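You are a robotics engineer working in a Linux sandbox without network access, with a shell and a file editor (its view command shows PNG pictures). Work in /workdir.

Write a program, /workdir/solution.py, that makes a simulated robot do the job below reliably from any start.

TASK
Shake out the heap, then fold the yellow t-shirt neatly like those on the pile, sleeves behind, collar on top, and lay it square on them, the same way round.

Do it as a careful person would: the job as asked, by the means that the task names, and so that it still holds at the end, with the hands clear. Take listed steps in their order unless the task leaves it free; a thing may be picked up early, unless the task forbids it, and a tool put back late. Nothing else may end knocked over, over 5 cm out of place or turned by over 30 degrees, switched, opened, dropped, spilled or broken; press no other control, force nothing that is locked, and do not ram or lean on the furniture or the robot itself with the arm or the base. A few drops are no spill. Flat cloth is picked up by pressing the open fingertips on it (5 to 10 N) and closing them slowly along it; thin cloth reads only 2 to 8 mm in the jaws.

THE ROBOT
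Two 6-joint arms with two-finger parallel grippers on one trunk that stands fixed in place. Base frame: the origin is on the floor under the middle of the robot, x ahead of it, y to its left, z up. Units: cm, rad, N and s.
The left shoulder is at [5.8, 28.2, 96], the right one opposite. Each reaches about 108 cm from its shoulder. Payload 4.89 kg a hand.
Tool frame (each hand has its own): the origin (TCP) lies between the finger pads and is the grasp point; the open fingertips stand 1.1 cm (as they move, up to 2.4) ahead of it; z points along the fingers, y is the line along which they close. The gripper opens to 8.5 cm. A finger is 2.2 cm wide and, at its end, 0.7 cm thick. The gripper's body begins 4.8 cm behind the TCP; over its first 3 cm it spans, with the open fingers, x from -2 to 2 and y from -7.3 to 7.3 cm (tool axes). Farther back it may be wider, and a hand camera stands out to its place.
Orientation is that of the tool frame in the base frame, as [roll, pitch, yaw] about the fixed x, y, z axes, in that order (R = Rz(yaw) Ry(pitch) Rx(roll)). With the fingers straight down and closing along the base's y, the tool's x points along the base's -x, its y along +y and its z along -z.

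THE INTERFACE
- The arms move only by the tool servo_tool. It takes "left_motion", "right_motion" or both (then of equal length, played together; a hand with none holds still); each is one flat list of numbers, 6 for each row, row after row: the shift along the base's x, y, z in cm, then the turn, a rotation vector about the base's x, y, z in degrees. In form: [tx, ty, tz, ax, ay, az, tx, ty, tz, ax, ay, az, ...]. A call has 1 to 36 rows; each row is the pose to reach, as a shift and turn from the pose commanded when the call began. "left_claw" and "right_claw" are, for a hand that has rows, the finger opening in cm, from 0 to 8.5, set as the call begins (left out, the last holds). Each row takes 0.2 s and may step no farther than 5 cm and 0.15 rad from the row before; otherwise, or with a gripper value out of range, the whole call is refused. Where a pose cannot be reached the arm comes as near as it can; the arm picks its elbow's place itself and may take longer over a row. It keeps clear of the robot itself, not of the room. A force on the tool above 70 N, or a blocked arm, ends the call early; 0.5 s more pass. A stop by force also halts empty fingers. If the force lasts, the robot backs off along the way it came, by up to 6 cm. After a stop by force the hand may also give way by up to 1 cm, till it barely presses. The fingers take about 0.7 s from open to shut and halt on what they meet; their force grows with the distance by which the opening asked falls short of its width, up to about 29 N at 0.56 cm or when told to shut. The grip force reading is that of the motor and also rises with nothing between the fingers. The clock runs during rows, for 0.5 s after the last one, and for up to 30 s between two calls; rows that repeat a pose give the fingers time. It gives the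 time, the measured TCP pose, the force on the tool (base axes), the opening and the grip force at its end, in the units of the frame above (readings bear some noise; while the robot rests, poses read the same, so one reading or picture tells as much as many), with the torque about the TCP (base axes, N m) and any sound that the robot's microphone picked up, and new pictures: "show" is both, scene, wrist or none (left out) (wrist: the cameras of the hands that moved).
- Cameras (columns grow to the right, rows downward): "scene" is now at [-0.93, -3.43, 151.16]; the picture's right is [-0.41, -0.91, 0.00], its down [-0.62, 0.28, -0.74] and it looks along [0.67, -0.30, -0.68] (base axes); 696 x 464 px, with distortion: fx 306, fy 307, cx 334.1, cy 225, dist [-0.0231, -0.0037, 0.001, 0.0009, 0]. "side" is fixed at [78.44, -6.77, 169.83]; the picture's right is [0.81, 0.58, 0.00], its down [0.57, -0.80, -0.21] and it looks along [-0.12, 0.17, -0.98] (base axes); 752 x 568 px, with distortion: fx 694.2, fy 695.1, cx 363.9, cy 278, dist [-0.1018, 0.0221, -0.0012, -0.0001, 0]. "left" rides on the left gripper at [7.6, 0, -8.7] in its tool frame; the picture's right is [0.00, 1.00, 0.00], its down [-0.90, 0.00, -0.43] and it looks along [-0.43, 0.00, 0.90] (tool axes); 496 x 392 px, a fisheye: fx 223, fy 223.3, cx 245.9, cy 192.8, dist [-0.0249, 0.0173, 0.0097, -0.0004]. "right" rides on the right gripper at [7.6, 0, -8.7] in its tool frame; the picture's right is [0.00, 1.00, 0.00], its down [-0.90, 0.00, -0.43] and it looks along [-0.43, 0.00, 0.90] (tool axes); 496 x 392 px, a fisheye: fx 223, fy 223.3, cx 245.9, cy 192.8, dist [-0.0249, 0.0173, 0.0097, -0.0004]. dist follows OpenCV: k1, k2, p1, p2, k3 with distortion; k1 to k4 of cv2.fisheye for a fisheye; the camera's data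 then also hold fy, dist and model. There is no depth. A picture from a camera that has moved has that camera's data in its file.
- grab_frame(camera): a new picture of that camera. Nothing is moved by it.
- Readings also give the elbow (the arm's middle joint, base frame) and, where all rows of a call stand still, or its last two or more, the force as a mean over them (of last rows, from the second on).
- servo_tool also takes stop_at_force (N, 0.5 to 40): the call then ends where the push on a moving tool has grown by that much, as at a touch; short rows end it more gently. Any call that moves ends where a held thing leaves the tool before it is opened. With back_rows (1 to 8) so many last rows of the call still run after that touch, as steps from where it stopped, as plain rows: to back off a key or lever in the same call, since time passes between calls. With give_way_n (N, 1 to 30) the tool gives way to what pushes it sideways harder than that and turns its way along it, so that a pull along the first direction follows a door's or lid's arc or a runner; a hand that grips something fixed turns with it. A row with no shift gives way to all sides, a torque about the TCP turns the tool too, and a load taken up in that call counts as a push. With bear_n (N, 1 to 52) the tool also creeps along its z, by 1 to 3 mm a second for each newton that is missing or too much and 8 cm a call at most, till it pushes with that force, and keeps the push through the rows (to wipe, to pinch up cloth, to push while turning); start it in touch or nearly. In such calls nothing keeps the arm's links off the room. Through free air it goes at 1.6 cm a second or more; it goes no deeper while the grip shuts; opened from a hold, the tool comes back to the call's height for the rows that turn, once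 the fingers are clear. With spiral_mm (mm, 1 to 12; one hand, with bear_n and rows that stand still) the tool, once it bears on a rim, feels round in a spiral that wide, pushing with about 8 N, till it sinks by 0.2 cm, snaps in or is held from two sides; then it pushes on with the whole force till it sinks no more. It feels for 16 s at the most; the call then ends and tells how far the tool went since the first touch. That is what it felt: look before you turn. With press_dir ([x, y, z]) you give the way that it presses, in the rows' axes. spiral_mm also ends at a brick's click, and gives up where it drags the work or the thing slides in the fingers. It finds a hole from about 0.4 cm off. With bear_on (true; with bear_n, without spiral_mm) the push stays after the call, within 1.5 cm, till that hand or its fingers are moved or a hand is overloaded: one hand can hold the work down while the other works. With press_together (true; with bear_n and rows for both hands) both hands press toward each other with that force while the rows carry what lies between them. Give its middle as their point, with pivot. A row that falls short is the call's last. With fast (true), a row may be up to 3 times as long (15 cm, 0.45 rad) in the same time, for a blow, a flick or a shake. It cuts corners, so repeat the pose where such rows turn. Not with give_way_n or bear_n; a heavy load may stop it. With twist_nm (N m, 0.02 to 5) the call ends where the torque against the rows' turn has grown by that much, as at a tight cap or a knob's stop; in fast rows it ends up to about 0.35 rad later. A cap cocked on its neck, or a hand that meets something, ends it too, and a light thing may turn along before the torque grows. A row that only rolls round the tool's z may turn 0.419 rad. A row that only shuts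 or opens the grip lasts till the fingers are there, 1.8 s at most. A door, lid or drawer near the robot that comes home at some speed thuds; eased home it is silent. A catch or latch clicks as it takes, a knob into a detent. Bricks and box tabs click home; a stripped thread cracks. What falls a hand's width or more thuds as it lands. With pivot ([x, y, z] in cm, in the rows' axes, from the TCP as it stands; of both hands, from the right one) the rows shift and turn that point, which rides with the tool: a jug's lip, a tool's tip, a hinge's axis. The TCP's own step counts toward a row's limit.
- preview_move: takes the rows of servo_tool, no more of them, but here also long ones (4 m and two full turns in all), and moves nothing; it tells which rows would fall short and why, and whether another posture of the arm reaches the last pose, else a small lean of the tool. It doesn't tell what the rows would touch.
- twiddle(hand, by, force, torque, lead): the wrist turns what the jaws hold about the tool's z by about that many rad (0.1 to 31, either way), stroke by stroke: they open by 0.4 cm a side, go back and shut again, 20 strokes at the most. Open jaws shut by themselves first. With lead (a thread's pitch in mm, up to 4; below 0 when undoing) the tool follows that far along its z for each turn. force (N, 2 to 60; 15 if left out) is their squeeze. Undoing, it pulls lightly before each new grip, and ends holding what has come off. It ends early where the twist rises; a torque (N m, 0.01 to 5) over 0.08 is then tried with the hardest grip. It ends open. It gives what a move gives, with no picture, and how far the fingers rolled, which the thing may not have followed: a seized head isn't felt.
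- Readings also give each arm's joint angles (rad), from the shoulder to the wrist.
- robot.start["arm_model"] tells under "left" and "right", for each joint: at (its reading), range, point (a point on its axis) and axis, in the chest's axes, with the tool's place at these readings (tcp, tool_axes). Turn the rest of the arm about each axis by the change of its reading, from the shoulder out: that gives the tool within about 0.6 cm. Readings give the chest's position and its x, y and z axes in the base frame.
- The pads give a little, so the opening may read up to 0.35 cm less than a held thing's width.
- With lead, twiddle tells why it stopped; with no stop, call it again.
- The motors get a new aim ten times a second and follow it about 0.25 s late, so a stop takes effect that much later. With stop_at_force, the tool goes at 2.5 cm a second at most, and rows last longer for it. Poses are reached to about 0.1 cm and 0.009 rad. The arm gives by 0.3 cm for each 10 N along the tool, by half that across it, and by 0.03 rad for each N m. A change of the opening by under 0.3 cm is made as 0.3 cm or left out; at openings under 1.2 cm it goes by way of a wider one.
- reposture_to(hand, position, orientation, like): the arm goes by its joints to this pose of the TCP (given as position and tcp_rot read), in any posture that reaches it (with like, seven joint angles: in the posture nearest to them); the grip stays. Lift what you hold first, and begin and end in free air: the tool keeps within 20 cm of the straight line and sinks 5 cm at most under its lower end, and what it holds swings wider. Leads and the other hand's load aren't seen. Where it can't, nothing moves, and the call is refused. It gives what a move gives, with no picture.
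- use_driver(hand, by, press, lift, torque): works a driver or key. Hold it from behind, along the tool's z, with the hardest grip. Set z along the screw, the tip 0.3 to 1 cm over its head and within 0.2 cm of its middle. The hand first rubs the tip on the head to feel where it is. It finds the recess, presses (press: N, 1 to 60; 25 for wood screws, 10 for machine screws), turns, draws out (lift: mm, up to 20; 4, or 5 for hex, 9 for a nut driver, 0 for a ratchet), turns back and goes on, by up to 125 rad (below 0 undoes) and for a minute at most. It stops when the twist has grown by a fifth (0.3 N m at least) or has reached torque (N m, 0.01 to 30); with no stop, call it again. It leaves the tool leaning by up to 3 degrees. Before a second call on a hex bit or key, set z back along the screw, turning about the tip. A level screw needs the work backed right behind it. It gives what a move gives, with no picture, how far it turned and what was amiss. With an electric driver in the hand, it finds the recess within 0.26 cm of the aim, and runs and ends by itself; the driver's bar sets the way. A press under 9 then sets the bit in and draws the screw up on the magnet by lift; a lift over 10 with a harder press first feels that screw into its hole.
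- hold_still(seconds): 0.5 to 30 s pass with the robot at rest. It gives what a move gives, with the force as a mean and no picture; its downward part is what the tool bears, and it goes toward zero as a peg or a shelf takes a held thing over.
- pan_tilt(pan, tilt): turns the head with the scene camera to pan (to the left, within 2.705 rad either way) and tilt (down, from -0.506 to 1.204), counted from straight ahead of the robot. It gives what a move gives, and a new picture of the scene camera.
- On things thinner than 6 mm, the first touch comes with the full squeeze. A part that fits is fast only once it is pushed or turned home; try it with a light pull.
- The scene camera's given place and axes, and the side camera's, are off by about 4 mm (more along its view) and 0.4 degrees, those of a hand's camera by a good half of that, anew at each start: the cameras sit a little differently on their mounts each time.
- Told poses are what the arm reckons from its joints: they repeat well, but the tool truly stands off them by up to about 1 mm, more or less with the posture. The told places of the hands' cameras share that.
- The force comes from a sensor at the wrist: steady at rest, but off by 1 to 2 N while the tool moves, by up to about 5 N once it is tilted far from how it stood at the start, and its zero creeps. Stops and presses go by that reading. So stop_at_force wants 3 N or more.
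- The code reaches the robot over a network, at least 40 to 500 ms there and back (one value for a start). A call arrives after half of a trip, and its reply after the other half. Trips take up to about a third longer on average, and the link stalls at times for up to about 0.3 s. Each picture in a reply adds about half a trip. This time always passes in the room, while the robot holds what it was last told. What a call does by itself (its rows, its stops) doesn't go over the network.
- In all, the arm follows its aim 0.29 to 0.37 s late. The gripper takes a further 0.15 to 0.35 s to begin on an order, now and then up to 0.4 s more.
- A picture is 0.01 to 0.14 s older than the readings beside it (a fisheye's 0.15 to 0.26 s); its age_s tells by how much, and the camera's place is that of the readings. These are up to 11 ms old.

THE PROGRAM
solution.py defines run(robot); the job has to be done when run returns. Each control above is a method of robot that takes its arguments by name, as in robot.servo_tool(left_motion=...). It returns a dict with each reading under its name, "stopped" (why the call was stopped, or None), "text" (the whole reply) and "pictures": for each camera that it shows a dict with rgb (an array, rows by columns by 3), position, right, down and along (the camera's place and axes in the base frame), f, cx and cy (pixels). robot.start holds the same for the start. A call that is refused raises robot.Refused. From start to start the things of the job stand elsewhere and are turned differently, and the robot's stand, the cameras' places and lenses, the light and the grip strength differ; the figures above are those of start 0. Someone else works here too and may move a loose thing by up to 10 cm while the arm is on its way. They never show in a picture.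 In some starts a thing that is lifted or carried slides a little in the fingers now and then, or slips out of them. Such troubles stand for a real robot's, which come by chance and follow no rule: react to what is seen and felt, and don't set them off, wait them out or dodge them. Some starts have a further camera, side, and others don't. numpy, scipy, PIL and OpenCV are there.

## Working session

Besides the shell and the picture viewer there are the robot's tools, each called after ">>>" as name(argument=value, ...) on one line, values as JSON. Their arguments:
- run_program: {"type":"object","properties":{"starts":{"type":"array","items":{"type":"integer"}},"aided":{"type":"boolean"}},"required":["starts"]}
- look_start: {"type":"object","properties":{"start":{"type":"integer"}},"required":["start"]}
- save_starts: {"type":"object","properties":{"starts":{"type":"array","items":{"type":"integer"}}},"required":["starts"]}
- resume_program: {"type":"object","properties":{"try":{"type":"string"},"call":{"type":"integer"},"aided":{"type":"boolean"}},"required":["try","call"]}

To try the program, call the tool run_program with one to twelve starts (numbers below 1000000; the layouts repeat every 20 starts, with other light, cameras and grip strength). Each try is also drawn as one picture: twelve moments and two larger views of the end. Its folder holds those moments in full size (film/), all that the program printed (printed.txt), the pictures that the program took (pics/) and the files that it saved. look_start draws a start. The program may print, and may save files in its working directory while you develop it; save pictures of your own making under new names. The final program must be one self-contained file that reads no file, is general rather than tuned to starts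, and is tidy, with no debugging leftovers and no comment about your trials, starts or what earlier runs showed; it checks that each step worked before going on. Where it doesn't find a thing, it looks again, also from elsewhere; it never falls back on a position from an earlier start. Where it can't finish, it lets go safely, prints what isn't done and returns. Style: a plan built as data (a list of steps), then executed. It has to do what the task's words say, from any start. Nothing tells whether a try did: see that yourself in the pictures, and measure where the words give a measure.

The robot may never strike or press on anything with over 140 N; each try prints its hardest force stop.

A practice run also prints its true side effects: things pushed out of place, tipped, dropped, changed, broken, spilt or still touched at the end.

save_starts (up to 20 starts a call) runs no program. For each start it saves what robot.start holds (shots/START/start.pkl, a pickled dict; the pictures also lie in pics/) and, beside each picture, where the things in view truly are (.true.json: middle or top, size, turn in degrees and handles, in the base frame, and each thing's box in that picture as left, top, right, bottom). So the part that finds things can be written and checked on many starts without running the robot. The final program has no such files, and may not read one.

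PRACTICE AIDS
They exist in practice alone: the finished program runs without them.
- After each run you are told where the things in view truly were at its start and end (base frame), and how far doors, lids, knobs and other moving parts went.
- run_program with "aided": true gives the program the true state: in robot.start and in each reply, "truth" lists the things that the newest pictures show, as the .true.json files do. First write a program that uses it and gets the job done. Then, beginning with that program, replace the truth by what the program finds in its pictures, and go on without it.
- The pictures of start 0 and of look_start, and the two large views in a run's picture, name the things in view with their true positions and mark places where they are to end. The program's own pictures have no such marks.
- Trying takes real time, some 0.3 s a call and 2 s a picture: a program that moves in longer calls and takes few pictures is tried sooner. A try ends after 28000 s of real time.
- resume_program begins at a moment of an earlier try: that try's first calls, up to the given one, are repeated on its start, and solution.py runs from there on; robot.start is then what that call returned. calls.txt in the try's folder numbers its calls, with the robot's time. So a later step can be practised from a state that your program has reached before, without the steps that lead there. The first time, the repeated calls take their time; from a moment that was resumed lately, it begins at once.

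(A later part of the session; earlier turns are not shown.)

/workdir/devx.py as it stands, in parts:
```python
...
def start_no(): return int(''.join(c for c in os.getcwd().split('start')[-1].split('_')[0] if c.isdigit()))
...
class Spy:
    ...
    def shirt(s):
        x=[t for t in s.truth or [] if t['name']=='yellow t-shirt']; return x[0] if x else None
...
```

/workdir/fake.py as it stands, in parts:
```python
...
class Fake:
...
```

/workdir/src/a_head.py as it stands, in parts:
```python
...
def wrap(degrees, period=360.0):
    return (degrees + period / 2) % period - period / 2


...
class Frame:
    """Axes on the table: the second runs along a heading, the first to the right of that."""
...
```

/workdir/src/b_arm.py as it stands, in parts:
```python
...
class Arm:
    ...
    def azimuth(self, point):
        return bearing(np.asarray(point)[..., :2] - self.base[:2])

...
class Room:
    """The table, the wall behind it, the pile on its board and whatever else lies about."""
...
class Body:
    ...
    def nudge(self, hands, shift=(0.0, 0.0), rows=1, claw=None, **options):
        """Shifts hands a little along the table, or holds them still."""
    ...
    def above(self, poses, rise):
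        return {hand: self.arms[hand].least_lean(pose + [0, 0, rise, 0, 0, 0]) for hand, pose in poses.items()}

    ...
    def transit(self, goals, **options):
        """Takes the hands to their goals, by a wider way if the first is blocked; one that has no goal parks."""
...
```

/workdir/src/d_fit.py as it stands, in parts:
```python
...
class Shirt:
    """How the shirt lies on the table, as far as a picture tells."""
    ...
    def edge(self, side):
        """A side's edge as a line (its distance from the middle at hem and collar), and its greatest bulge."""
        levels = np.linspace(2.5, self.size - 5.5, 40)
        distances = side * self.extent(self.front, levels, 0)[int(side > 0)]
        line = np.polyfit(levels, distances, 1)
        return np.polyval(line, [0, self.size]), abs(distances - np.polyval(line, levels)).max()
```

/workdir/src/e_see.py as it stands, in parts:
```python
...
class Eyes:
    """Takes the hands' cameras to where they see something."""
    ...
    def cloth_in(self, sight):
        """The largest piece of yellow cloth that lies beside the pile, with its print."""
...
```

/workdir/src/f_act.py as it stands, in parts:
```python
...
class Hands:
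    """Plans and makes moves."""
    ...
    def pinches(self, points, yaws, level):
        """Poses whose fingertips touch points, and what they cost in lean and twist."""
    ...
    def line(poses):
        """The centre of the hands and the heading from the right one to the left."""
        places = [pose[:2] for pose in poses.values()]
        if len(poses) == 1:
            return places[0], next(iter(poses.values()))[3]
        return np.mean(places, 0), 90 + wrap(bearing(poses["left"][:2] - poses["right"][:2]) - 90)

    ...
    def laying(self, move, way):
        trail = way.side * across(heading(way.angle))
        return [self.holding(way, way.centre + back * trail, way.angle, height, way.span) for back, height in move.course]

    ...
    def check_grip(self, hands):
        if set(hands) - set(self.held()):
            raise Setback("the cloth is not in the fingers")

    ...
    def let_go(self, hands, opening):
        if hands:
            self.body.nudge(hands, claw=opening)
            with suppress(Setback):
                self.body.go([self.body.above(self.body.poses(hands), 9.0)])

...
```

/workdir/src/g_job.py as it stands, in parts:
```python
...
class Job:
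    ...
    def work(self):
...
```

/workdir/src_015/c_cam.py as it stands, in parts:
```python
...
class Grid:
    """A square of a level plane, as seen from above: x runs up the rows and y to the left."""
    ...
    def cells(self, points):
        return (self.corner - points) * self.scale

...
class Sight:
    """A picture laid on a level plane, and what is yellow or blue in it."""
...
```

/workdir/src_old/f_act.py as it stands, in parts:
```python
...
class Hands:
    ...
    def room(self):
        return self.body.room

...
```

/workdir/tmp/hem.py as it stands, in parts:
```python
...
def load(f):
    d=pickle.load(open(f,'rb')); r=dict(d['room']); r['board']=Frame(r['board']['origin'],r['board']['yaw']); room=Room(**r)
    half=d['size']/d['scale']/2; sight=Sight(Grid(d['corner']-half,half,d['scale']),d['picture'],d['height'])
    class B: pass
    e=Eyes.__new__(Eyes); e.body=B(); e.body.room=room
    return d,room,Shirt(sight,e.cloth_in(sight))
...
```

View /workdir/tmp/dry.png

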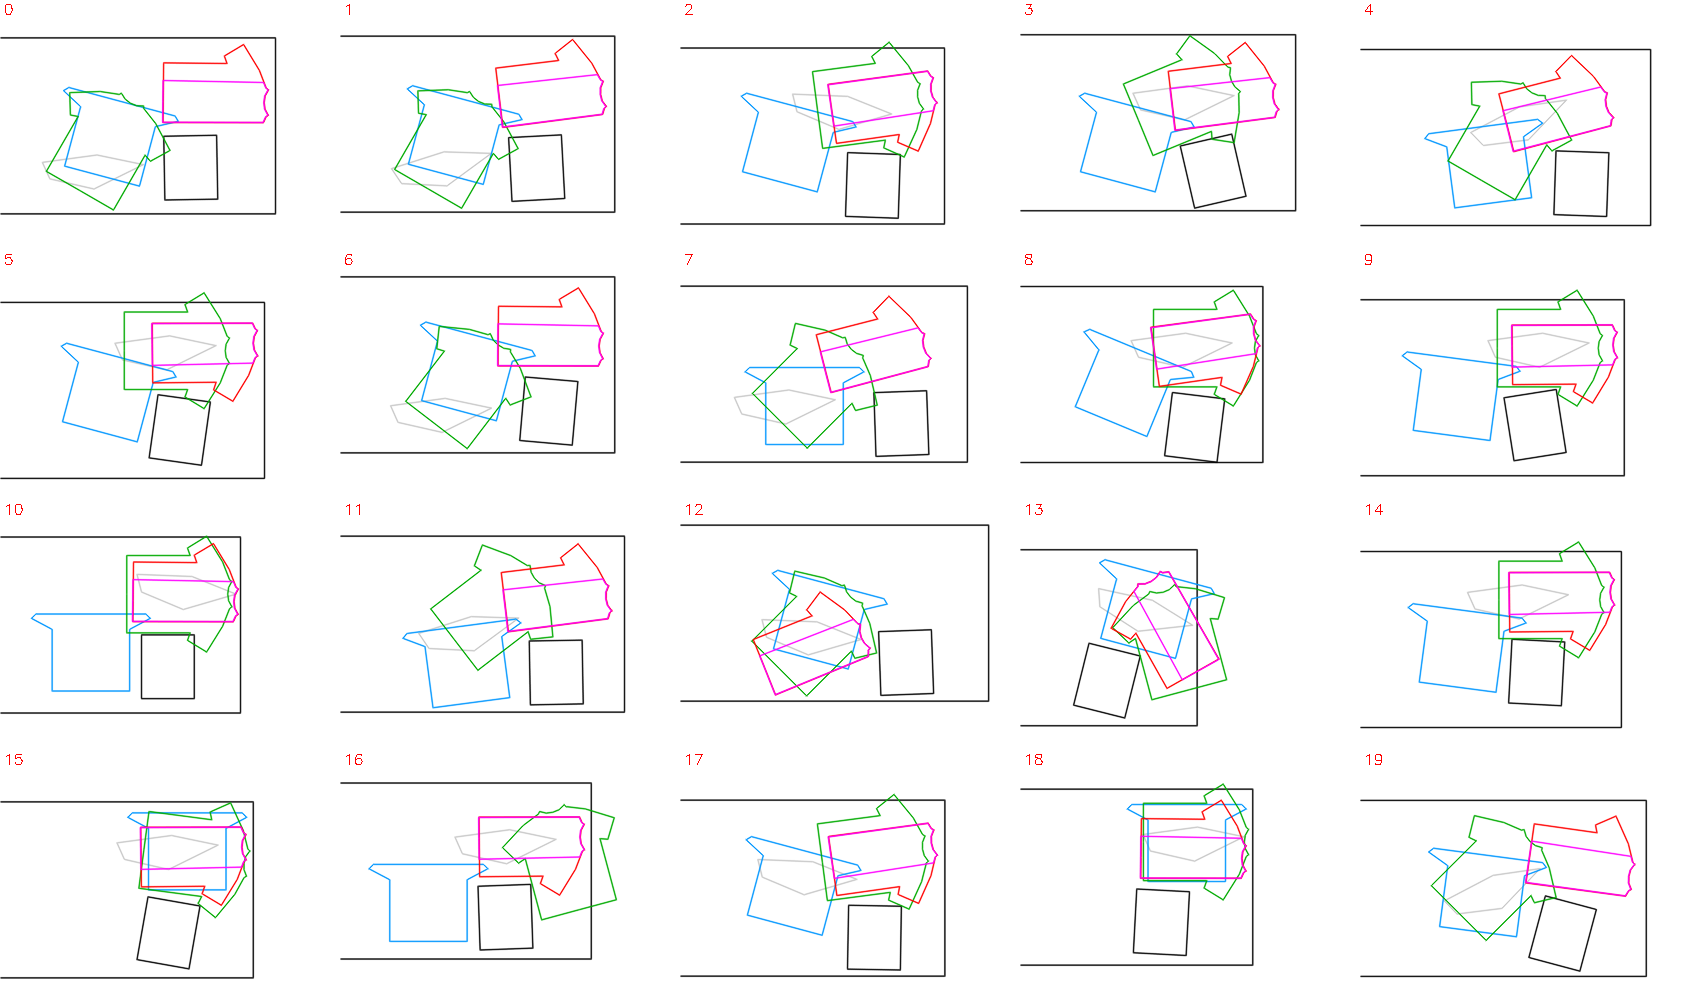

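```bash
cd /workdir; cat > devrun.py <<'EOF'
CAP=385
class Stop(Exception): pass
def run(robot):
    spy=Spy(robot); k=start_no(); cnt=[0]
    def save(kind,sight):
        cnt[0]+=1; n='%02d_%s'%(cnt[0],kind); im=sight.image.clip(0,255).astype(np.uint8)[...,::-1].copy(); im[~sight.seen]//=2
        pickle.dump(dict(picture=sight.picture,truth=spy.truth,corner=sight.grid.corner,size=sight.grid.size,scale=sight.grid.scale,height=sight.height,room=vars(job.room)|{'board':vars(job.room.board)},call=spy.n),open(n+'.pkl','wb'))
        cv2.putText(im,'%d %s #%d'%(k,n,spy.n),(3,14),0,.45,(255,255,255),1)
        return n,im
    def px(g,P): return tuple(int(v) for v in g.cells(np.asarray(P,float))[::-1])
    _choose=Job.choose
    def choose(self,shirt):
        if shirt:
            n,im=save('look',shirt.sight); g=shirt.grid
            log(f'LOOK {n} area {shirt.area:.0f} print {shirt.print} yaw {shirt.print_yaw} size {shirt.size:.1f} skirt {shirt.skirt_miss:.2f}',*([[np.round(x,1).tolist() for x in shirt.edge(s)] for s in SIDES] if shirt.front else []))
            if shirt.front: cv2.line(im,px(g,shirt.front.out([0,0])),px(g,shirt.front.out([0,shirt.size])),(0,160,0),1,cv2.LINE_AA)
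            cv2.imwrite(n+'.png',im)
        else: log('LOOK none')
        if spy.q['t']>CAP: raise Stop()
        r=_choose(self,shirt); number,move,way=r
        log('STEP','ABCDEF'[number],'pts',move.points.round(1).tolist(),'marks',np.round(move.marks,1).tolist(),'pinch',{h:p.round().tolist() for h,p in way.pinches.items()},'centre',way.centre.round(),'angle',round(way.angle),'side',way.side,'span',round(way.span,1))
        if shirt:
            for p in move.points: cv2.circle(im,px(g,p),3,(255,0,0),1,cv2.LINE_AA)
            cv2.putText(im,'ABCDEF'[number],(3,34),0,.7,(255,255,255),2); cv2.imwrite(n+'.png',im)
        return r
    Job.choose=choose
    _pic=Eyes.picture; last=[]
    def pic(self,hand): last.append(_pic(self,hand)); return last[-1]
    Eyes.picture=pic
    _vp=Eyes.view_pile
    def vp(self,rise,margin,*places):
        r=_vp(self,rise,margin,*places); room=self.body.room
        for p in last[-len(places):]:
            s=Sight(Grid(room.board.origin,24,8),p,room.pile_top+rise); n,im=save('pile',s)
            for t,c in ((r,(0,0,255)),(job.model,(0,160,0))):
                if t: cv2.polylines(im,[np.array([px(s.grid,p) for p in room.board.out(t.bounds.mean(0)+box(t.bounds[1]-t.bounds[0]))])],True,c,1,cv2.LINE_AA)
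            cv2.imwrite(n+'.png',im)
        log('PILE',rise,'bounds',r.bounds.round(1).tolist(),'bulk',r.bulk.round(1).tolist(),'mark',r.mark if r.mark is None else r.mark.round(1),'board',room.board.origin.round(1),round(room.board.yaw,1),room.board_size.round(1),'top',round(room.pile_top,1),round(room.height,1)); return r
    Eyes.view_pile=vp
    def pat(self):
        body=self.body; yaw=self.pile.yaw
        pts={'left':self.pile.out([-6.3,-8.5]),'right':self.pile.out([6.3,-8.5])}
        for hand in HANDS:
            best=None
            for flip in (0,180):
                az=body.arms[hand].azimuth(pts[hand]); poses,c=self.hands.pinches({hand:pts[hand]+(2 if hand=='right' else -2)*-self.pile.axes[0]},{hand:az+wrap(yaw+flip-az)},self.room.pile_top-self.room.height+2.0)
                if best is None or c<best[1]: best=poses,c
            poses=best[0]
            body.transit(body.above(poses,8.0),claw=5.0); body.go([body.above(poses,2.0)],step=3.0)
            body.nudge(poses,rows=12,bear_n=7.0,press_dir=[0,0,-1])
            body.go([body.above(body.poses([hand]),8.0)])
    _lw=Job.lies_well
    def lw(self):
        r=_lw(self); o=np.array([[-1],[1]])
        log('LIES',r,'beyond',(o*(self.result.bounds-self.model.bounds)).round(1).tolist(),'jut',(o*(self.result.bounds-self.result.bulk)).round(1).tolist()); log('TRUE',spy.shirt())
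        if self.layings==1 and k%2==0 and spy.q['t']<CAP:
            pat(self); r=_lw(self); log('PATTED',r,spy.shirt())
        if self.layings==1 and spy.q['t']<CAP-25 and r: log('FORCED redo'); return False
        return r
    Job.lies_well=lw
    _rec=Job.recover
    def rec(self):
        log('RECOVER',sys.exc_info()[1]); return _rec(self)
    Job.recover=rec
    _lay=Hands.lay
    def lay(self,move,way):
        if not move.stacked: return _lay(self,move,way)
        keys=self.laying(move,way)
        self.body.go(keys[:1],step=1.3*move.pace,rest=2,show='wrist'); self.check_grip(way.pinches)
        self.body.go(keys[1:3],step=move.pace,show='wrist') if k%3==0 else None
        self.body.go(keys[3 if k%3==0 else 1:],step=move.pace); self.let_go(way.pinches,move.opening)
    Hands.lay=lay
    job=Job(spy)
    try:
        r=job.work(); log('RESULT',r); print('RESULT',r)
    except Stop: log('CAPPED'); print('CAPPED')
    except Exception as e:
        log(traceback.format_exc()); print('ERR',repr(e))
    log('END t',spy.q['t'],[t for t in spy.truth or [] if 'shirt' in t['name']])
EOF
cat fake.py | head -80; cat tmp/dryall.sh; head -c 1500 runs/015_start405/calls.txt; ls runs/015_start405 runs/015_start405/pics | head -60
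```

```text
# kinematic stand-in for the robot, to check that the code runs
import pickle,json,numpy as np,sys,os
from scipy.spatial.transform import Rotation as Rot
class Fake:
    class Refused(Exception): pass
    def __init__(s,k):
        s.start=pickle.load(open(f'/workdir/shots/{k%20}/start.pkl','rb')); s.start['truth']=json.load(open(f'/workdir/shots/{k%20}/pics/000_side.true.json'))['things']; s.s=dict(s.start)
    def servo_tool(s,**kw):
        d=dict(s.s); n=0
        for h in ('left','right'):
            if h+'_motion' in kw:
                m=np.array(kw[h+'_motion']).reshape(-1,6); n=len(m); f=3 if kw.get('fast') else 1
                mm=np.vstack([np.zeros(6),m]); R=Rot.from_rotvec(mm[:,3:],degrees=True)
                assert n<=36 and np.linalg.norm(np.diff(mm[:,:3],axis=0),axis=1).max()<=5*f and (R[1:]*R[:-1].inv()).magnitude().max()<=0.15*f,(h,m.round(1))
                if 'stop_at_force' in kw: m=m[:max(1,2*n//3)]
                d[h+'_position']=list(np.array(d[h+'_position'])+m[-1,:3]); d[h+'_tcp_rot']=list((Rot.from_rotvec(m[-1,3:],degrees=True)*Rot.from_euler('xyz',d[h+'_tcp_rot'])).as_euler('xyz'))
            if h+'_claw' in kw: d[h+'_width']=max(kw[h+'_claw'],0.4)
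        d['t']=round(d['t']+n*.2+.8,1); d['text']='t: 0'; d['stopped']='force' if 'stop_at_force' in kw else None; s.s=d; return d
    def __getattr__(s,n): return lambda **kw: s.s
cd /workdir; (python3 tmp/dry.py 'range(0,10)' > tmp/d0.txt 2>&1 &  python3 tmp/dry.py 'range(10,20)' > tmp/d1.txt 2>&1; wait); cat tmp/d0.txt tmp/d1.txt | sed -E 's/ [0-9.]+s( |$)/ /g'; python3 -c "
import cv2,numpy as np
cv2.imwrite('/workdir/tmp/dry.png',np.vstack([cv2.imread('/workdir/tmp/dry0.png'),cv2.imread('/workdir/tmp/dry10.png')]))"
1 3.1 s servo_tool
2 6.7 s servo_tool
3 11.2 s servo_tool
4 14.6 s servo_tool
5 16.2 s servo_tool
6 18.6 s servo_tool
7 22.3 s servo_tool
8 26.9 s servo_tool
9 30.1 s servo_tool
10 32.4 s servo_tool
11 37.4 s servo_tool
12 38.9 s servo_tool
13 40.1 s servo_tool
14 42.6 s servo_tool
15 47.5 s servo_tool
16 49.2 s servo_tool
17 50.7 s servo_tool
18 57.6 s servo_tool
19 62.5 s servo_tool
20 65.8 s servo_tool
21 68.9 s servo_tool
22 71.0 s servo_tool
23 75.0 s servo_tool
24 76.7 s servo_tool
25 77.9 s servo_tool
26 82.6 s servo_tool
27 85.4 s servo_tool
28 91.4 s servo_tool
29 93.0 s servo_tool
30 94.2 s servo_tool
31 101.0 s servo_tool
32 107.8 s servo_tool
33 109.6 s servo_tool
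34 112.7 s servo_tool
35 114.9 s servo_tool
36 120.0 s servo_tool
37 121.6 s servo_tool
38 122.8 s servo_tool
39 127.9 s servo_tool
40 133.1 s servo_tool
41 134.7 s servo_tool
42 135.9 s servo_tool
43 142.7 s servo_tool
44 147.1 s servo_tool
45 148.9 s servo_tool
46 151.0 s servo_tool
47 156.0 s servo_tool
48 157.9 s servo_tool
49 159.1 s servo_tool
50 163.0 s servo_tool
51 165.0 s servo_tool
52 169.2 s servo_tool
53 170.8 s servo_tool
54 172.0 s servo_tool
55 174.1 s servo_tool
56 179.8 s servo_tool
57 181.4 s servo_tool
58 182.7 s servo_tool
59 187.5 s servo_tool
60 189.2 s servo_tool
61 192.4 s servo_tool
62 200.9 s servo_tool
63 202.6 s servo_tool
64 203.8 s servo_tool
65 208.1 s servo_tool
66 209.3 s servo_tool
67 210.9 s servo_tool
68 212.0 s servo_tool
69 213.2 s servo_tool
70 217.3 s servo_tool
7runs/015_start405:
01_look.pkl
01_look.png
02_look.pkl
02_look.png
03_look.pkl
03_look.png
04_look.pkl
04_look.png
05_look.pkl
05_look.png
06_look.pkl
06_look.png
07_pile.pkl
07_pile.png
08_pile.pkl
08_pile.png
calls.txt
core.py
film
film.png
log.txt
pics
printed.txt
solution.py

runs/015_start405/pics:
000_left.json
000_left.png
000_right.json
000_right.png
000_scene.json
000_scene.png
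000_side.json
000_side.png
001_left.json
001_left.png
001_right.json
001_right.png
002_left.json
002_left.png
002_right.json
002_right.png
004_left.json
004_left.png
004_right.json
004_right.png
005_left.json
005_left.png
005_right.json
005_right.png
019_left.json
019_left.png
019_right.json
019_right.png
021_left.json
021_left.png
021_right.json
021_right.png
037_left.json
```

```bash
cd /workdir; cat tmp/dry.py; cat tmp/sv.py; ls runs/015_start405/*.pkl
```

```text
import os,glob,sys
os.chdir('/workdir/tmp'); exec(open('/workdir/devx.py').read())
sys.path.insert(0,'/workdir'); from fake import Fake
class FS:
    def __init__(s,place,poly,prt):
        s.grid=g=Grid(place.out(np.mean(poly,0)),48,4)
        def fill(P):
            m=np.zeros((g.size,g.size),np.uint8); cv2.fillPoly(m,[(g.cells(place.out(P))[:,::-1]*8).astype(np.int32)],1,shift=3); return m>0
        s.mask=fill(poly); s.seen=np.ones_like(s.mask); el=lambda v,a,b: fill(np.array([0,v])+heading(np.arange(0,360,20))*[a,b])&prt
        r,d=el(29.3,2.8,1.5),el(22,5.3,2); s.yellow=s.mask&~r&~d; s.red=r*0.6; s.blue=s.yellow*-0.8; s.light=d*-0.9
def half(f): return np.array([(0,0),(f[0],0),(f[1],45.7),*PATTERN[6:]])
def draw(im,P,c,closed=True): cv2.polylines(im,[((np.array([125,100])-P)[:,::-1]*2.2*8).astype(np.int32)],closed,c,1,cv2.LINE_AA,3)
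ims=[]
_tr=Body.transit
def tr(self,goals,**o):
    try: return _tr(self,goals,**o)
    except Setback as e:
        pickle.dump((k,self.poses(),goals),open('tf_%d_%d.pkl'%(k,it),'wb')); print('TF',{h:p.round().tolist() for h,p in self.poses().items()},{h:p.round().tolist() for h,p in goals.items()}); raise
Body.transit=tr
for k in eval(sys.argv[1]):
    f=Fake(k); job=Job(f); b=job.body; room=b.room=job.room=true_room(k); room.left=room.right+145; H=job.hands=Hands(b,job.eyes)
    job.eyes.still_there=lambda *a:True; job.eyes.view_pile=lambda *r:Top(np.array([[-10,-11.5],[10.5,10.5]]),None,None); room.height=73.6; room.pile_top=78.6
    T=[t for t in f.start['truth'] if t['name']=='yellow t-shirt'][0]; c=np.array(T['centre'][:2]); tip=np.array(T['own_corners'][2][:2])
    poly=heading(np.arange(-80,261,20))*9; poly=np.vstack([poly,[(-1.4,-11.5),(1.4,-11.5)]]); fs=FS(Frame(c,bearing(c-tip)),poly,False)
    im=np.full((250,340,3),255,np.uint8); draw(im,room.board.out(box(room.board_size)),(0,0,0)); draw(im,np.array([(room.front,room.right),(room.back,room.right),(room.back,room.left),(room.front,room.left)]),(0,0,0))
    out=[]
    for it in range(7):
        sh=Shirt(fs,fs.mask); t=time.process_time()
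        try: job.eyes.look(spaced(sh.outline,6.0),74,26)
        except Setback as e: out.append('LOOKFAIL '+str({h:p.round() for h,p in b.poses().items()}))
        try: n,move,way=job.choose(sh)
        except Setback as e: out.append('FAIL '+str(e)); break
        t=time.process_time()-t; job.tried[n]+=1; job.let_go=way.ends()
        keys=[way.pinches,*H.lifting(move,way),*H.laying(move,way)]
        pin=' '.join('%d/%d'%(abs(wrap(p[3]+90-move.closings[0 if len(way.pinches)==1 else int(np.argmin(length(move.points-p[:2])))],180)),length(p[4:])) for p in way.pinches.values())
        out.append(f"{'ABCDEF'[n]}{'h' if n==2 and abs(move.marks[0,1]-move.marks[1,1])<5 else ''} {H.line(way.pinches)[1]:.0f}>{way.angle:.0f}{'+' if way.side>0 else '-'} [{pin}] L{max(length(p[4:]) for q in keys for p in q.values()):.0f}/{max(length(p[4:]) for p in keys[-1].values()):.0f} m{b.course_margin(keys):.1f} {t:.1f}s")
        try: H.make(sh,move,way)
        except Setback as e: out.append('SETBACK '+str(e))
        H.touches=[73.6]; room.height=73.6; room.pile_top=78.6
        if n==5: break
        s=np.sign(move.marks[0,0]); Fh=FOLD
        poly=[np.array([(0,-2),(8,18),(9,43),(1,41),(-7,22)]),mirrored([(17.6,0),(17.6,28),(27,33),(25,35)]),mirrored(PATTERN),np.vstack([half(Fh)*[s,1],PATTERN[::-1]*[-s,1]]),mirrored(half(Fh))][n]
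        fs=FS(way.place,poly,n>=2); draw(im,way.place.out(poly),[(200,200,200),(255,150,0),(0,170,0),(0,0,255),(255,0,255)][n])
    print(k,int(f.s['t']),' | '.join(out),flush=True); cv2.putText(im,str(k),(3,14),0,.5,(0,0,255),1); ims.append(im)
while len(ims)%5: ims.append(ims[0]*0)
cv2.imwrite('dry%s.png'%sys.argv[1][6:8].strip(',)'),np.vstack([np.hstack(ims[i:i+5]) for i in range(0,len(ims),5)]))
from hem import *
def pic(dr,n,h):
    d=json.load(open(f'{dr}/pics/{n:03d}_{h}.json')); d['rgb']=cv2.imread(f'{dr}/pics/{n:03d}_{h}.png')[...,::-1].copy(); d['position']=np.array(d['position']); d['opening']=8.5; d['ground']=ground_tint(d); return d
def pics(dr):
    ns=sorted({int(os.path.basename(f)[:3]) for f in glob.glob(dr+'/pics/*_left.json')})
    P=[(n,pic(dr,n,'left')) for n in ns[1:5]]; P=[(n,p) for n,p in P if p['position'][2]>124]
    for (n,a),(m,b) in zip(P,P[1:]):
        if b['position'][1]-a['position'][1]>40: return [a,b,pic(dr,m,'right')]
if __name__=='__main__':
  ims=[]
  for dr in sorted(glob.glob('/workdir/runs/009_*')+glob.glob('/workdir/runs/015_*')+glob.glob('/workdir/runs/01[6-9]_*')):
    k=int(dr.split('start')[1]); P=pics(dr); T=true_room(k)
    if not P: continue
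    room,S=survey(P,T.board.origin)
    print(k,'h%.1f top%.1f'%(room.height,room.pile_top),'front %.1f back %.1f right %.1f left %.0f'%(room.front-T.front,room.back-T.back,room.right-T.right,room.left-T.right),len(room.clutter))
    for s in (S[0],S[2]):
        im=s.image.clip(0,255).astype(np.uint8)[...,::-1].copy(); im[~s.seen]//=3; g=s.grid
        cv2.polylines(im,[g.cells(np.array([(room.front,room.right),(room.back,room.right),(room.back,room.left),(room.front,room.left)]))[:,::-1].astype(np.int32)],True,(0,0,255))
        im=im[50:-70,130:].copy(); cv2.putText(im,str(k),(3,14),0,.5,(0,255,255),1); ims.append(cv2.resize(im,(200,208),interpolation=cv2.INTER_AREA))
  while len(ims)%8: ims.append(ims[0]*0)
  cv2.imwrite('/workdir/tmp/o.png',np.vstack([np.hstack(ims[i:i+8]) for i in range(0,len(ims),8)]))
runs/015_start405/01_look.pkl
runs/015_start405/02_look.pkl
runs/015_start405/03_look.pkl
runs/015_start405/04_look.pkl
runs/015_start405/05_look.pkl
runs/015_start405/06_look.pkl
runs/015_start405/07_pile.pkl
runs/015_start405/08_pile.pkl
```

```bash
cd /workdir; cat > tmp/smoke.py <<'EOF'
# whole dev program on the fake robot, fed with the pictures of an earlier try
import os,glob,sys
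k=int(sys.argv[1]); dr=glob.glob(f'/workdir/runs/015_start{k}')[0]
os.makedirs(f'/workdir/tmp/sm/x_start{k}',exist_ok=True); os.chdir(f'/workdir/tmp/sm/x_start{k}')
if os.path.exists('log.txt'): os.remove('log.txt')
exec(open('/workdir/devx.py').read()); exec(open('/workdir/devrun.py').read())
sys.path.insert(0,'/workdir'); from fake import Fake
looks=[pickle.load(open(f,'rb')) for f in sorted(glob.glob(dr+'/*_look.pkl'))]; piles=[pickle.load(open(f,'rb')) for f in sorted(glob.glob(dr+'/*_pile.pkl'))]
def mkroom(d):
    r=dict(d['room']); r['board']=Frame(r['board']['origin'],r['board']['yaw']); return Room(**r)
def begin(self):
    self.room=self.body.room=mkroom(looks[-1]); self.hands=Hands(self.body,self.eyes); self.let_go=np.zeros((2,2)); self.hands.pinch=lambda move,poses,f:(self.body.go([poses]),self.body.nudge(poses,claw=0.0))
    return np.array([60,20])+box([30,30])
Job.begin=begin
seq=[looks[-1],None,looks[2],looks[-1]]
def find_shirt(self,outline):
    d=seq.pop(0)
    if d is None: return None
    s=Sight(Grid(d['corner']-48,48,4),d['picture'],d['height']); return Shirt(s,self.cloth_in(s))
Eyes.find_shirt=find_shirt
Eyes.still_there=lambda *a:True
Eyes.picture=lambda self,hand: piles[1 if PH[0] else 0]['picture']
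PH=[0]; _m=Job.measure_pile
def mp(self): PH[0]=0; _m(self); PH[0]=1
Job.measure_pile=mp
run(Fake(k)); print(''.join(l for l in open('log.txt') if l[0] not in '# '))
EOF
for k in 400 405; do ls runs/015_start$k/*pile.pkl; done; python3 tmp/smoke.py 405 2>&1 | cut -c1-330; grep -l pile runs/015_*/log.txt | head -0; for d in runs/015_*; do echo $d $(ls $d/*pile.pkl 2>/dev/null | wc -l); done
```

```text
runs/015_start405/07_pile.pkl
runs/015_start405/08_pile.pkl
RESULT True
LOOK 01_look area 930 print [73.30993687  4.49990027] yaw -90.54838851188146 size 49.2 skirt 1.86 [[11.6, 9.3], 0.3] [[8.6, 8.8], 0.2]
PILE -0.6 bounds [[-10.2, -11.5], [10.4, 11.3]] bulk [[-9.5, -10.7], [10.1, 10.7]] mark [-0.5 -6.9] board [43.  18.4] -7.9 [23.6 28.6] top 78.8 73.8
STEP F pts [[78.9, 6.0], [66.3, 6.3]] marks [[-6.3, 0.0], [6.3, 0.0]] pinch {'left': [79.0, 6.0, 77.0, -174.0, -5.0, -1.0], 'right': [66.0, 6.0, 77.0, -1.0, 20.0, -1.0]} centre [35. 19.] angle 82 side -1.0 span 12.6
PILE 1.5 bounds [[-11.1, -13.0], [10.2, 12.6]] bulk [[-10.3, -11.9], [9.8, 10.9]] mark [-0.9 -8.8] board [43.  18.4] -7.9 [23.6 28.6] top 78.8 73.8
LIES True beyond [[0.9, 1.4], [-0.2, 1.3]] jut [[0.7, 1.1], [0.4, 1.6]]
TRUE {'name': 'yellow t-shirt', 'centre': [75.1, 7.2, 77.5], 'corners': [[63.8, 5.5, 75.1], [69.9, -4.1, 74.1], [84.3, 6.4, 74.7], [81.5, 18.3, 74.3]], 'top_z': 87.1, 'own_corners': [[75.3, 15.2, 74.2], [77.5, 7.6, 74.2], [65.2, 5.2, 74.1], [82.1, 13.5, 74.3]], 'lies_open': 0.18, 'neck': [70.2, -2.3, 74.2], 'box': [385, 370, 560
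FORCED redo
LOOK none
STEP C pts [[52.8, 25.0], [50.8, 10.2]] marks [[-7.5, 44.0], [7.5, 44.0]] pinch {'left': [53.0, 25.0, 82.0, 82.0, 0.0, 0.0], 'right': [51.0, 10.0, 82.0, 82.0, 3.0, 20.0]} centre [81. -8.] angle 0 side 1.0 span 15.0
LOOK 05_look area 972 print None yaw None size 0.0 skirt 0.53
STEP C pts [[47.5, 34.7], [53.3, 63.5]] marks [[15.8, 1.7], [-15.8, 1.7]] pinch {'right': [47.0, 35.0, 77.0, 79.0, 0.0, 0.0], 'left': [53.0, 63.0, 77.0, 79.0, 0.0, 0.0]} centre [77. 38.] angle 8 side -1.0 span 31.6
LOOK 06_look area 930 print [73.30993687  4.49990027] yaw -90.54838851188146 size 49.2 skirt 1.86 [[11.6, 9.3], 0.3] [[8.6, 8.8], 0.2]
PILE -0.6 bounds [[-10.2, -11.5], [10.4, 11.3]] bulk [[-9.5, -10.7], [10.1, 10.7]] mark [-0.5 -6.9] board [43.  18.4] -7.9 [23.6 28.6] top 78.8 73.8
STEP F pts [[78.9, 6.0], [66.3, 6.3]] marks [[-6.3, 0.0], [6.3, 0.0]] pinch {'left': [79.0, 6.0, 77.0, -174.0, -5.0, -1.0], 'right': [66.0, 6.0, 77.0, -1.0, 20.0, -1.0]} centre [35. 19.] angle 82 side -1.0 span 12.6
PILE 1.5 bounds [[-11.1, -13.0], [10.2, 12.6]] bulk [[-10.3, -11.9], [9.8, 10.9]] mark [-0.9 -8.8] board [43.  18.4] -7.9 [23.6 28.6] top 78.8 73.8
LIES True beyond [[0.9, 1.4], [-0.2, 1.3]] jut [[0.7, 1.1], [0.4, 1.6]]
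TRUE {'name': 'yellow t-shirt', 'centre': [75.1, 7.2, 77.5], 'corners': [[63.8, 5.5, 75.1], [69.9, -4.1, 74.1], [84.3, 6.4, 74.7], [81.5, 18.3, 74.3]], 'top_z': 87.1, 'own_corners': [[75.3, 15.2, 74.2], [77.5, 7.6, 74.2], [65.2, 5.2, 74.1], [82.1, 13.5, 74.3]], 'lies_open': 0.18, 'neck': [70.2, -2.3, 74.2], 'box': [385, 370, 560
RESULT True
END t 141.8 [{'name': 'yellow t-shirt', 'centre': [75.1, 7.2, 77.5], 'corners': [[63.8, 5.5, 75.1], [69.9, -4.1, 74.1], [84.3, 6.4, 74.7], [81.5, 18.3, 74.3]], 'top_z': 87.1, 'own_corners': [[75.3, 15.2, 74.2], [77.5, 7.6, 74.2], [65.2, 5.2, 74.1], [82.1, 13.5, 74.3]], 'lies_open': 0.18, 'neck': [70.2, -2.3, 74.2], 'box': [385, 

runs/015_start400 0
runs/015_start405 2
runs/015_start414 0
runs/015_start421 2
runs/015_start426 0
runs/015_start436 0
runs/015_start442 0
runs/015_start449 0
runs/015_start458 2
runs/015_start463 2
runs/015_start473 0
runs/015_start479 2ls: cannot access 'runs/015_start400/*pile.pkl': No such file or directory
```

```bash
cd /workdir; python3 tmp/smoke.py 458 2>&1 | cut -c1-230 | head -14
```

```text
RESULT True
LOOK 01_look area 886 print [73.70556988 30.08210962] yaw -91.2691281599012 size 48.2 skirt 1.86 [[11.3, 7.8], 0.3] [[9.0, 9.0], 0.2]
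PILE -0.6 bounds [[-9.7, -13.2], [11.1, 10.3]] bulk [[-9.4, -11.0], [10.0, 9.2]] mark [-1.  -8.1] board [46.7 35.8] -3.7 [23.6 28.5] top 79.2 73.8
STEP F pts [[79.8, 32.7], [67.2, 32.7]] marks [[-6.3, 0.0], [6.3, 0.0]] pinch {'left': [80.0, 33.0, 77.0, 0.0, -20.0, -0.0], 'right': [67.0, 33.0, 77.0, 23.0, 14.0, 6.0]} centre [37. 36.] angle 86 side -1.0 span 12.6
PILE 1.5 bounds [[-11.6, -15.1], [10.4, 10.3]] bulk [[-10.5, -13.3], [10.1, 8.9]] mark [  0.2 -10.6] board [46.7 35.8] -3.7 [23.6 28.5] top 79.2 73.8
LIES True beyond [[1.9, 1.9], [-0.7, 0.0]] jut [[1.1, 1.8], [0.3, 1.4]]
TRUE {'name': 'yellow t-shirt', 'centre': [78.5, 21.9, 77.5], 'corners': [[67.1, 22.7, 75.1], [70.9, 12.0, 74.1], [87.3, 19.0, 74.7], [83.6, 32.9, 74.4]], 'top_z': 87.1, 'own_corners': [[80.5, 29.6, 74.2], [80.9, 21.7, 74.2], [68.
PILE 1.5 bounds [[-11.6, -15.1], [10.4, 10.3]] bulk [[-10.5, -13.3], [10.1, 8.9]] mark [  0.2 -10.6] board [46.7 35.8] -3.7 [23.6 28.5] top 79.2 73.8
PATTED True {'name': 'yellow t-shirt', 'centre': [78.5, 21.9, 77.5], 'corners': [[67.1, 22.7, 75.1], [70.9, 12.0, 74.1], [87.3, 19.0, 74.7], [83.6, 32.9, 74.4]], 'top_z': 87.1, 'own_corners': [[80.5, 29.6, 74.2], [80.9, 21.7, 74.2
FORCED redo
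LOOK none
STEP C pts [[53.8, 43.5], [52.8, 28.5]] marks [[-7.5, 44.0], [7.5, 44.0]] pinch {'left': [54.0, 43.0, 83.0, -94.0, -0.0, -0.0], 'right': [53.0, 28.0, 83.0, 86.0, 0.0, 5.0]} centre [74. 30.] angle 52 side 1.0 span 15.0
LOOK 07_look area 1222 print None yaw None size 0.0 skirt 0.73
STEP A pts [[74.7, 41.6]] marks [[0.0, 0.0]] pinch {'left': [75.0, 42.0, 77.0, -65.0, 0.0, -0.0]} centre [66. 26.] angle -30 side 1.0 span 0.0
```

>>> run_program(starts=[513,536,558,570,589,602,620,644,666,687,711,735], aided=true)

```text
start 513: the program ran to its end; ended at 279 s after 97 calls; force stops 0; side effects: paint tee on the floor; picture: runs/016_start513/film.png
truly, at the start (base frame, cm): yellow t-shirt middle [72.0, 47.0, 77.5], its own corners (two of the hem, then the upper outer ends) [[74.9, 54.4, 74.2], [74.4, 46.5, 74.2], [62.0, 48.4, 74.1], [80.7, 50.5, 74.3]], the middle of its top edge [64.2, 39.7, 74.2], 18% lying open; folded yellow t-shirt middle [42.5, 60.5, 77.9], turned -103.0 degrees; folded yellow t-shirt middle [43.5, 60.3, 75.8], turned -106.0 degrees; shirt board middle [43.1, 60.7, 74.4], turned -104.0 degrees
truly, at the end (base frame, cm): yellow t-shirt middle [58.4, 21.2, 1.8], its own corners (two of the hem, then the upper outer ends) [[72.0, 6.7, 0.2], [46.0, 10.9, 1.3], [43.8, 37.5, 0.1], [75.1, 14.4, 0.1]], the middle of its top edge [60.0, 24.9, 0.2], 34% lying open; folded yellow t-shirt middle [42.8, 61.0, 77.9], turned -102.0 degrees; folded yellow t-shirt middle [43.7, 60.7, 75.8], turned -105.0 degrees; shirt board middle [43.1, 60.7, 74.4], turned -104.0 degrees
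shake out the heap: the cloth is not in the fingers
shake out the heap: the cloth is not in the fingers
shake out the heap: the cloth is not in the fingers
shake out the heap: the cloth is not in the fingers
shake out the heap: the cloth is not in the fingers
shake out the heap: the cloth is not in the fingers
RESULT False

start 536: the program ran to its end; ended at 415 s after 127 calls; force stops 0; side effects: none; picture: runs/016_start536/film.png
truly, at the start (base frame, cm): yellow t-shirt middle [79.7, 6.8, 77.5], its own corners (two of the hem, then the upper outer ends) [[77.0, 14.3, 74.2], [81.8, 8.0, 74.2], [71.3, 1.2, 74.1], [84.0, 15.2, 74.3]], the middle of its top edge [78.7, -3.9, 74.2], 18% lying open; folded yellow t-shirt middle [48.7, 24.7, 77.9], turned -87.0 degrees; folded yellow t-shirt middle [49.6, 25.3, 75.8], turned -90.0 degrees; shirt board middle [49.2, 25.0, 74.4], turned -88.0 degrees
truly, at the end (base frame, cm): yellow t-shirt middle [82.4, 10.6, 74.5], its own corners (two of the hem, then the upper outer ends) [[87.6, 36.9, 74.2], [68.4, 34.7, 75.2], [63.1, -0.2, 75.2], [78.3, -1.8, 74.1]], the middle of its top edge [87.1, -11.1, 74.2], 71% lying open; folded yellow t-shirt middle [48.7, 24.7, 77.9], turned -87.0 degrees; folded yellow t-shirt middle [49.7, 25.3, 75.8], turned -90.0 degrees; shirt board middle [49.2, 25.0, 74.4], turned -88.0 degrees
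CAPPED

start 558: the program ran to its end; ended at 392 s after 126 calls; force stops 0; side effects: none; picture: runs/016_start558/film.png
truly, at the start (base frame, cm): yellow t-shirt middle [78.5, 21.9, 77.5], its own corners (two of the hem, then the upper outer ends) [[80.5, 29.6, 74.2], [80.9, 21.7, 74.2], [68.4, 22.1, 74.1], [86.7, 26.5, 74.3]], the middle of its top edge [71.7, 13.7, 74.2], 18% lying open; folded yellow t-shirt middle [46.4, 35.6, 77.9], turned -92.0 degrees; folded yellow t-shirt middle [47.3, 35.8, 75.8], turned -95.0 degrees; shirt board middle [46.9, 35.9, 74.4], turned -93.0 degrees
truly, at the end (base frame, cm): yellow t-shirt middle [77.2, 17.8, 74.8], its own corners (two of the hem, then the upper outer ends) [[76.2, 43.6, 74.2], [72.3, 41.9, 74.2], [81.8, 6.5, 74.7], [80.6, 7.0, 75.3]], the middle of its top edge [81.4, -3.4, 74.2], 49% lying open
CAPPED

start 570: the program ran to its end; ended at 392 s after 108 calls; force stops 1, the hardest at 70 N; side effects: none; picture: runs/016_start570/film.png
truly, at the start (base frame, cm): yellow t-shirt middle [80.1, 15.3, 77.5], its own corners (two of the hem, then the upper outer ends) [[81.5, 23.1, 74.2], [82.5, 15.3, 74.2], [70.0, 14.6, 74.1], [88.0, 20.5, 74.3]], the middle of its top edge [74.0, 6.6, 74.2], 18% lying open; folded yellow t-shirt middle [48.8, 23.6, 77.9], turned -89.0 degrees; folded yellow t-shirt middle [49.7, 24.0, 75.8], turned -91.0 degrees; shirt board middle [49.4, 23.9, 74.4], turned -90.0 degrees
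truly, at the end (base frame, cm): yellow t-shirt middle [79.5, 15.4, 74.5], its own corners (two of the hem, then the upper outer ends) [[93.1, 40.7, 74.6], [75.6, 40.4, 74.7], [81.5, 4.3, 74.1], [101.7, 3.4, 74.6]], the middle of its top edge [75.6, -6.5, 74.2], 71% lying open
fold one side and its sleeve behind: a move was stopped: stopped in row 3 (left hand): the force on the tool passed its limit at 70 N (the readings are from after the stop); the commanded pose is now the measured one
CAPPED

start 589: the program ran to its end; ended at 402 s after 127 calls; force stops 0; side effects: none; picture: runs/016_start589/film.png
truly, at the start (base frame, cm): yellow t-shirt middle [75.0, -4.0, 77.5], its own corners (two of the hem, then the upper outer ends) [[78.2, 3.3, 74.2], [77.3, -4.6, 74.2], [65.0, -2.1, 74.1], [83.8, -1.0, 74.3]], the middle of its top edge [66.8, -10.9, 74.2], 18% lying open; folded yellow t-shirt middle [45.1, 20.3, 77.9], turned -80.0 degrees; folded yellow t-shirt middle [46.3, 21.5, 75.8], turned -83.0 degrees; shirt board middle [45.6, 20.7, 74.4], turned -81.0 degrees
truly, at the end (base frame, cm): yellow t-shirt middle [81.6, 5.6, 74.5], its own corners (two of the hem, then the upper outer ends) [[87.6, 31.8, 74.4], [68.2, 29.1, 74.8], [60.8, -6.5, 74.6], [79.6, -6.1, 75.3]], the middle of its top edge [85.7, -15.9, 74.2], 70% lying open; folded yellow t-shirt middle [45.2, 20.3, 77.9], turned -80.0 degrees
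CAPPED

start 602: the program ran to its end; ended at 418 s after 128 calls; force stops 0; side effects: none; picture: runs/016_start602/film.png
truly, at the start (base frame, cm): yellow t-shirt middle [73.2, -1.3, 77.5], its own corners (two of the hem, then the upper outer ends) [[75.1, 6.5, 74.2], [75.6, -1.4, 74.2], [63.1, -1.3, 74.1], [81.3, 3.4, 74.3]], the middle of its top edge [66.5, -9.6, 74.2], 18% lying open; folded yellow t-shirt middle [40.3, 12.3, 77.9], turned -90.0 degrees; folded yellow t-shirt middle [41.2, 12.5, 75.8], turned -93.0 degrees; shirt board middle [40.9, 12.5, 74.4], turned -92.0 degrees
truly, at the end (base frame, cm): yellow t-shirt middle [83.2, 13.7, 74.9], its own corners (two of the hem, then the upper outer ends) [[59.7, 0.7, 74.6], [93.3, 1.6, 75.6], [95.8, 33.6, 74.1], [90.4, -3.2, 74.1]], the middle of its top edge [92.6, 21.8, 74.2], 45% lying open
CAPPED

start 620: the program ran to its end; ended at 422 s after 130 calls; force stops 0; side effects: none; picture: runs/016_start620/film.png
truly, at the start (base frame, cm): yellow t-shirt middle [81.3, -6.7, 77.5], its own corners (two of the hem, then the upper outer ends) [[81.1, 1.3, 74.2], [83.7, -6.2, 74.2], [71.6, -9.3, 74.1], [87.9, 0.0, 74.3]], the middle of its top edge [77.1, -16.4, 74.2], 18% lying open; folded yellow t-shirt middle [48.5, 13.2, 77.9], turned -88.0 degrees; folded yellow t-shirt middle [49.4, 13.7, 75.8], turned -90.0 degrees; shirt board middle [49.0, 13.5, 74.4], turned -89.0 degrees
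truly, at the end (base frame, cm): yellow t-shirt middle [56.9, 50.2, 74.6], its own corners (two of the hem, then the upper outer ends) [[62.7, 81.1, 75.6], [45.8, 54.0, 75.5], [70.0, 25.0, 76.5], [34.4, 59.4, 74.1]], the middle of its top edge [48.3, 34.6, 74.3], 63% lying open
CAPPED

start 644: the program ran to its end; ended at 420 s after 127 calls; force stops 0; side effects: none; picture: runs/016_start644/film.png
truly, at the start (base frame, cm): yellow t-shirt middle [75.6, -11.3, 77.5], its own corners (two of the hem, then the upper outer ends) [[73.0, -3.7, 74.2], [77.7, -10.1, 74.2], [67.2, -16.8, 74.1], [79.9, -2.9, 74.3]], the middle of its top edge [74.6, -21.9, 74.2], 18% lying open; folded yellow t-shirt middle [41.1, -0.7, 77.9], turned -91.0 degrees; folded yellow t-shirt middle [42.0, -0.4, 75.8], turned -94.0 degrees; shirt board middle [41.7, -0.4, 74.4], turned -92.0 degrees
truly, at the end (base frame, cm): yellow t-shirt middle [69.5, 26.6, 74.9], its own corners (two of the hem, then the upper outer ends) [[55.5, 50.3, 75.1], [43.5, 32.2, 74.8], [73.4, 17.0, 74.8], [79.2, 29.1, 74.1]], the middle of its top edge [86.0, 13.5, 74.2], 64% lying open
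CAPPED

start 666: the program ran to its end; ended at 420 s after 139 calls; force stops 0; side effects: none; picture: runs/016_start666/film.png
truly, at the start (base frame, cm): yellow t-shirt middle [82.2, -8.9, 77.5], its own corners (two of the hem, then the upper outer ends) [[82.2, -0.9, 74.2], [84.6, -8.5, 74.2], [72.4, -11.2, 74.1], [89.1, -2.5, 74.3]], the middle of its top edge [77.6, -18.5, 74.2], 18% lying open; folded yellow t-shirt middle [51.4, 5.1, 77.9], turned -94.0 degrees; folded yellow t-shirt middle [52.3, 5.1, 75.8], turned -96.0 degrees; shirt board middle [52.0, 5.3, 74.4], turned -95.0 degrees
truly, at the end (base frame, cm): yellow t-shirt middle [54.5, 47.0, 74.5], its own corners (two of the hem, then the upper outer ends) [[76.8, 27.1, 75.1], [47.2, 20.2, 74.2], [38.6, 47.9, 74.1], [68.0, 65.6, 76.5]], the middle of its top edge [47.8, 66.1, 74.2], 86% lying open
CAPPED

start 687: the program ran to its end; ended at 395 s after 118 calls; force stops 0; side effects: none; picture: runs/016_start687/film.png
truly, at the start (base frame, cm): yellow t-shirt middle [80.1, -4.8, 77.5], its own corners (two of the hem, then the upper outer ends) [[81.2, 3.1, 74.2], [82.5, -4.7, 74.2], [70.1, -5.8, 74.1], [87.8, 0.7, 74.3]], the middle of its top edge [74.3, -13.7, 74.2], 18% lying open; folded yellow t-shirt middle [45.7, -0.8, 77.9], turned -87.0 degrees; folded yellow t-shirt middle [46.7, -0.1, 75.8], turned -90.0 degrees; shirt board middle [46.3, -0.5, 74.4], turned -88.0 degrees
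truly, at the end (base frame, cm): yellow t-shirt middle [77.2, 6.3, 74.6], its own corners (two of the hem, then the upper outer ends) [[83.7, 34.2, 74.4], [64.8, 29.5, 74.2], [84.0, -3.6, 74.1], [99.6, 1.1, 74.5]], the middle of its top edge [79.2, -15.8, 74.2], 69% lying open
CAPPED

start 711: the program ran to its end; ended at 392 s after 118 calls; force stops 0; side effects: none; picture: runs/016_start711/film.png
truly, at the start (base frame, cm): yellow t-shirt middle [81.6, -7.7, 77.5], its own corners (two of the hem, then the upper outer ends) [[80.4, 0.2, 74.2], [83.9, -6.9, 74.2], [72.3, -11.5, 74.1], [87.4, -0.2, 74.3]], the middle of its top edge [78.6, -17.9, 74.2], 18% lying open; folded yellow t-shirt middle [46.3, 1.7, 77.9], turned -88.0 degrees; folded yellow t-shirt middle [47.2, 2.2, 75.8], turned -90.0 degrees; shirt board middle [46.8, 1.9, 74.4], turned -89.0 degrees
truly, at the end (base frame, cm): yellow t-shirt middle [68.5, 34.3, 74.9], its own corners (two of the hem, then the upper outer ends) [[77.1, 14.7, 74.6], [87.7, 35.4, 75.6], [67.0, 53.2, 74.8], [47.2, 31.5, 76.0]], the middle of its top edge [54.7, 42.6, 74.1], 66% lying open
CAPPED

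start 735: the program ran to its end; ended at 390 s after 120 calls; force stops 0; side effects: none; picture: runs/016_start735/film.png
truly, at the start (base frame, cm): yellow t-shirt middle [73.2, 2.1, 77.5], its own corners (two of the hem, then the upper outer ends) [[74.7, 9.9, 74.2], [75.6, 2.0, 74.2], [63.1, 1.6, 74.1], [81.2, 7.1, 74.3]], the middle of its top edge [66.9, -6.5, 74.2], 18% lying open; folded yellow t-shirt middle [41.5, 23.4, 77.9], turned -98.0 degrees; folded yellow t-shirt middle [42.5, 23.0, 75.8], turned -101.0 degrees
truly, at the end (base frame, cm): yellow t-shirt middle [41.2, 23.5, 80.2], its own corners (two of the hem, then the upper outer ends) [[54.7, 30.0, 79.0], [52.1, 11.9, 79.5], [46.4, 23.2, 80.1], [45.7, 22.6, 79.7]], the middle of its top edge [52.8, 22.3, 79.3], 28% lying open
CAPPED
```

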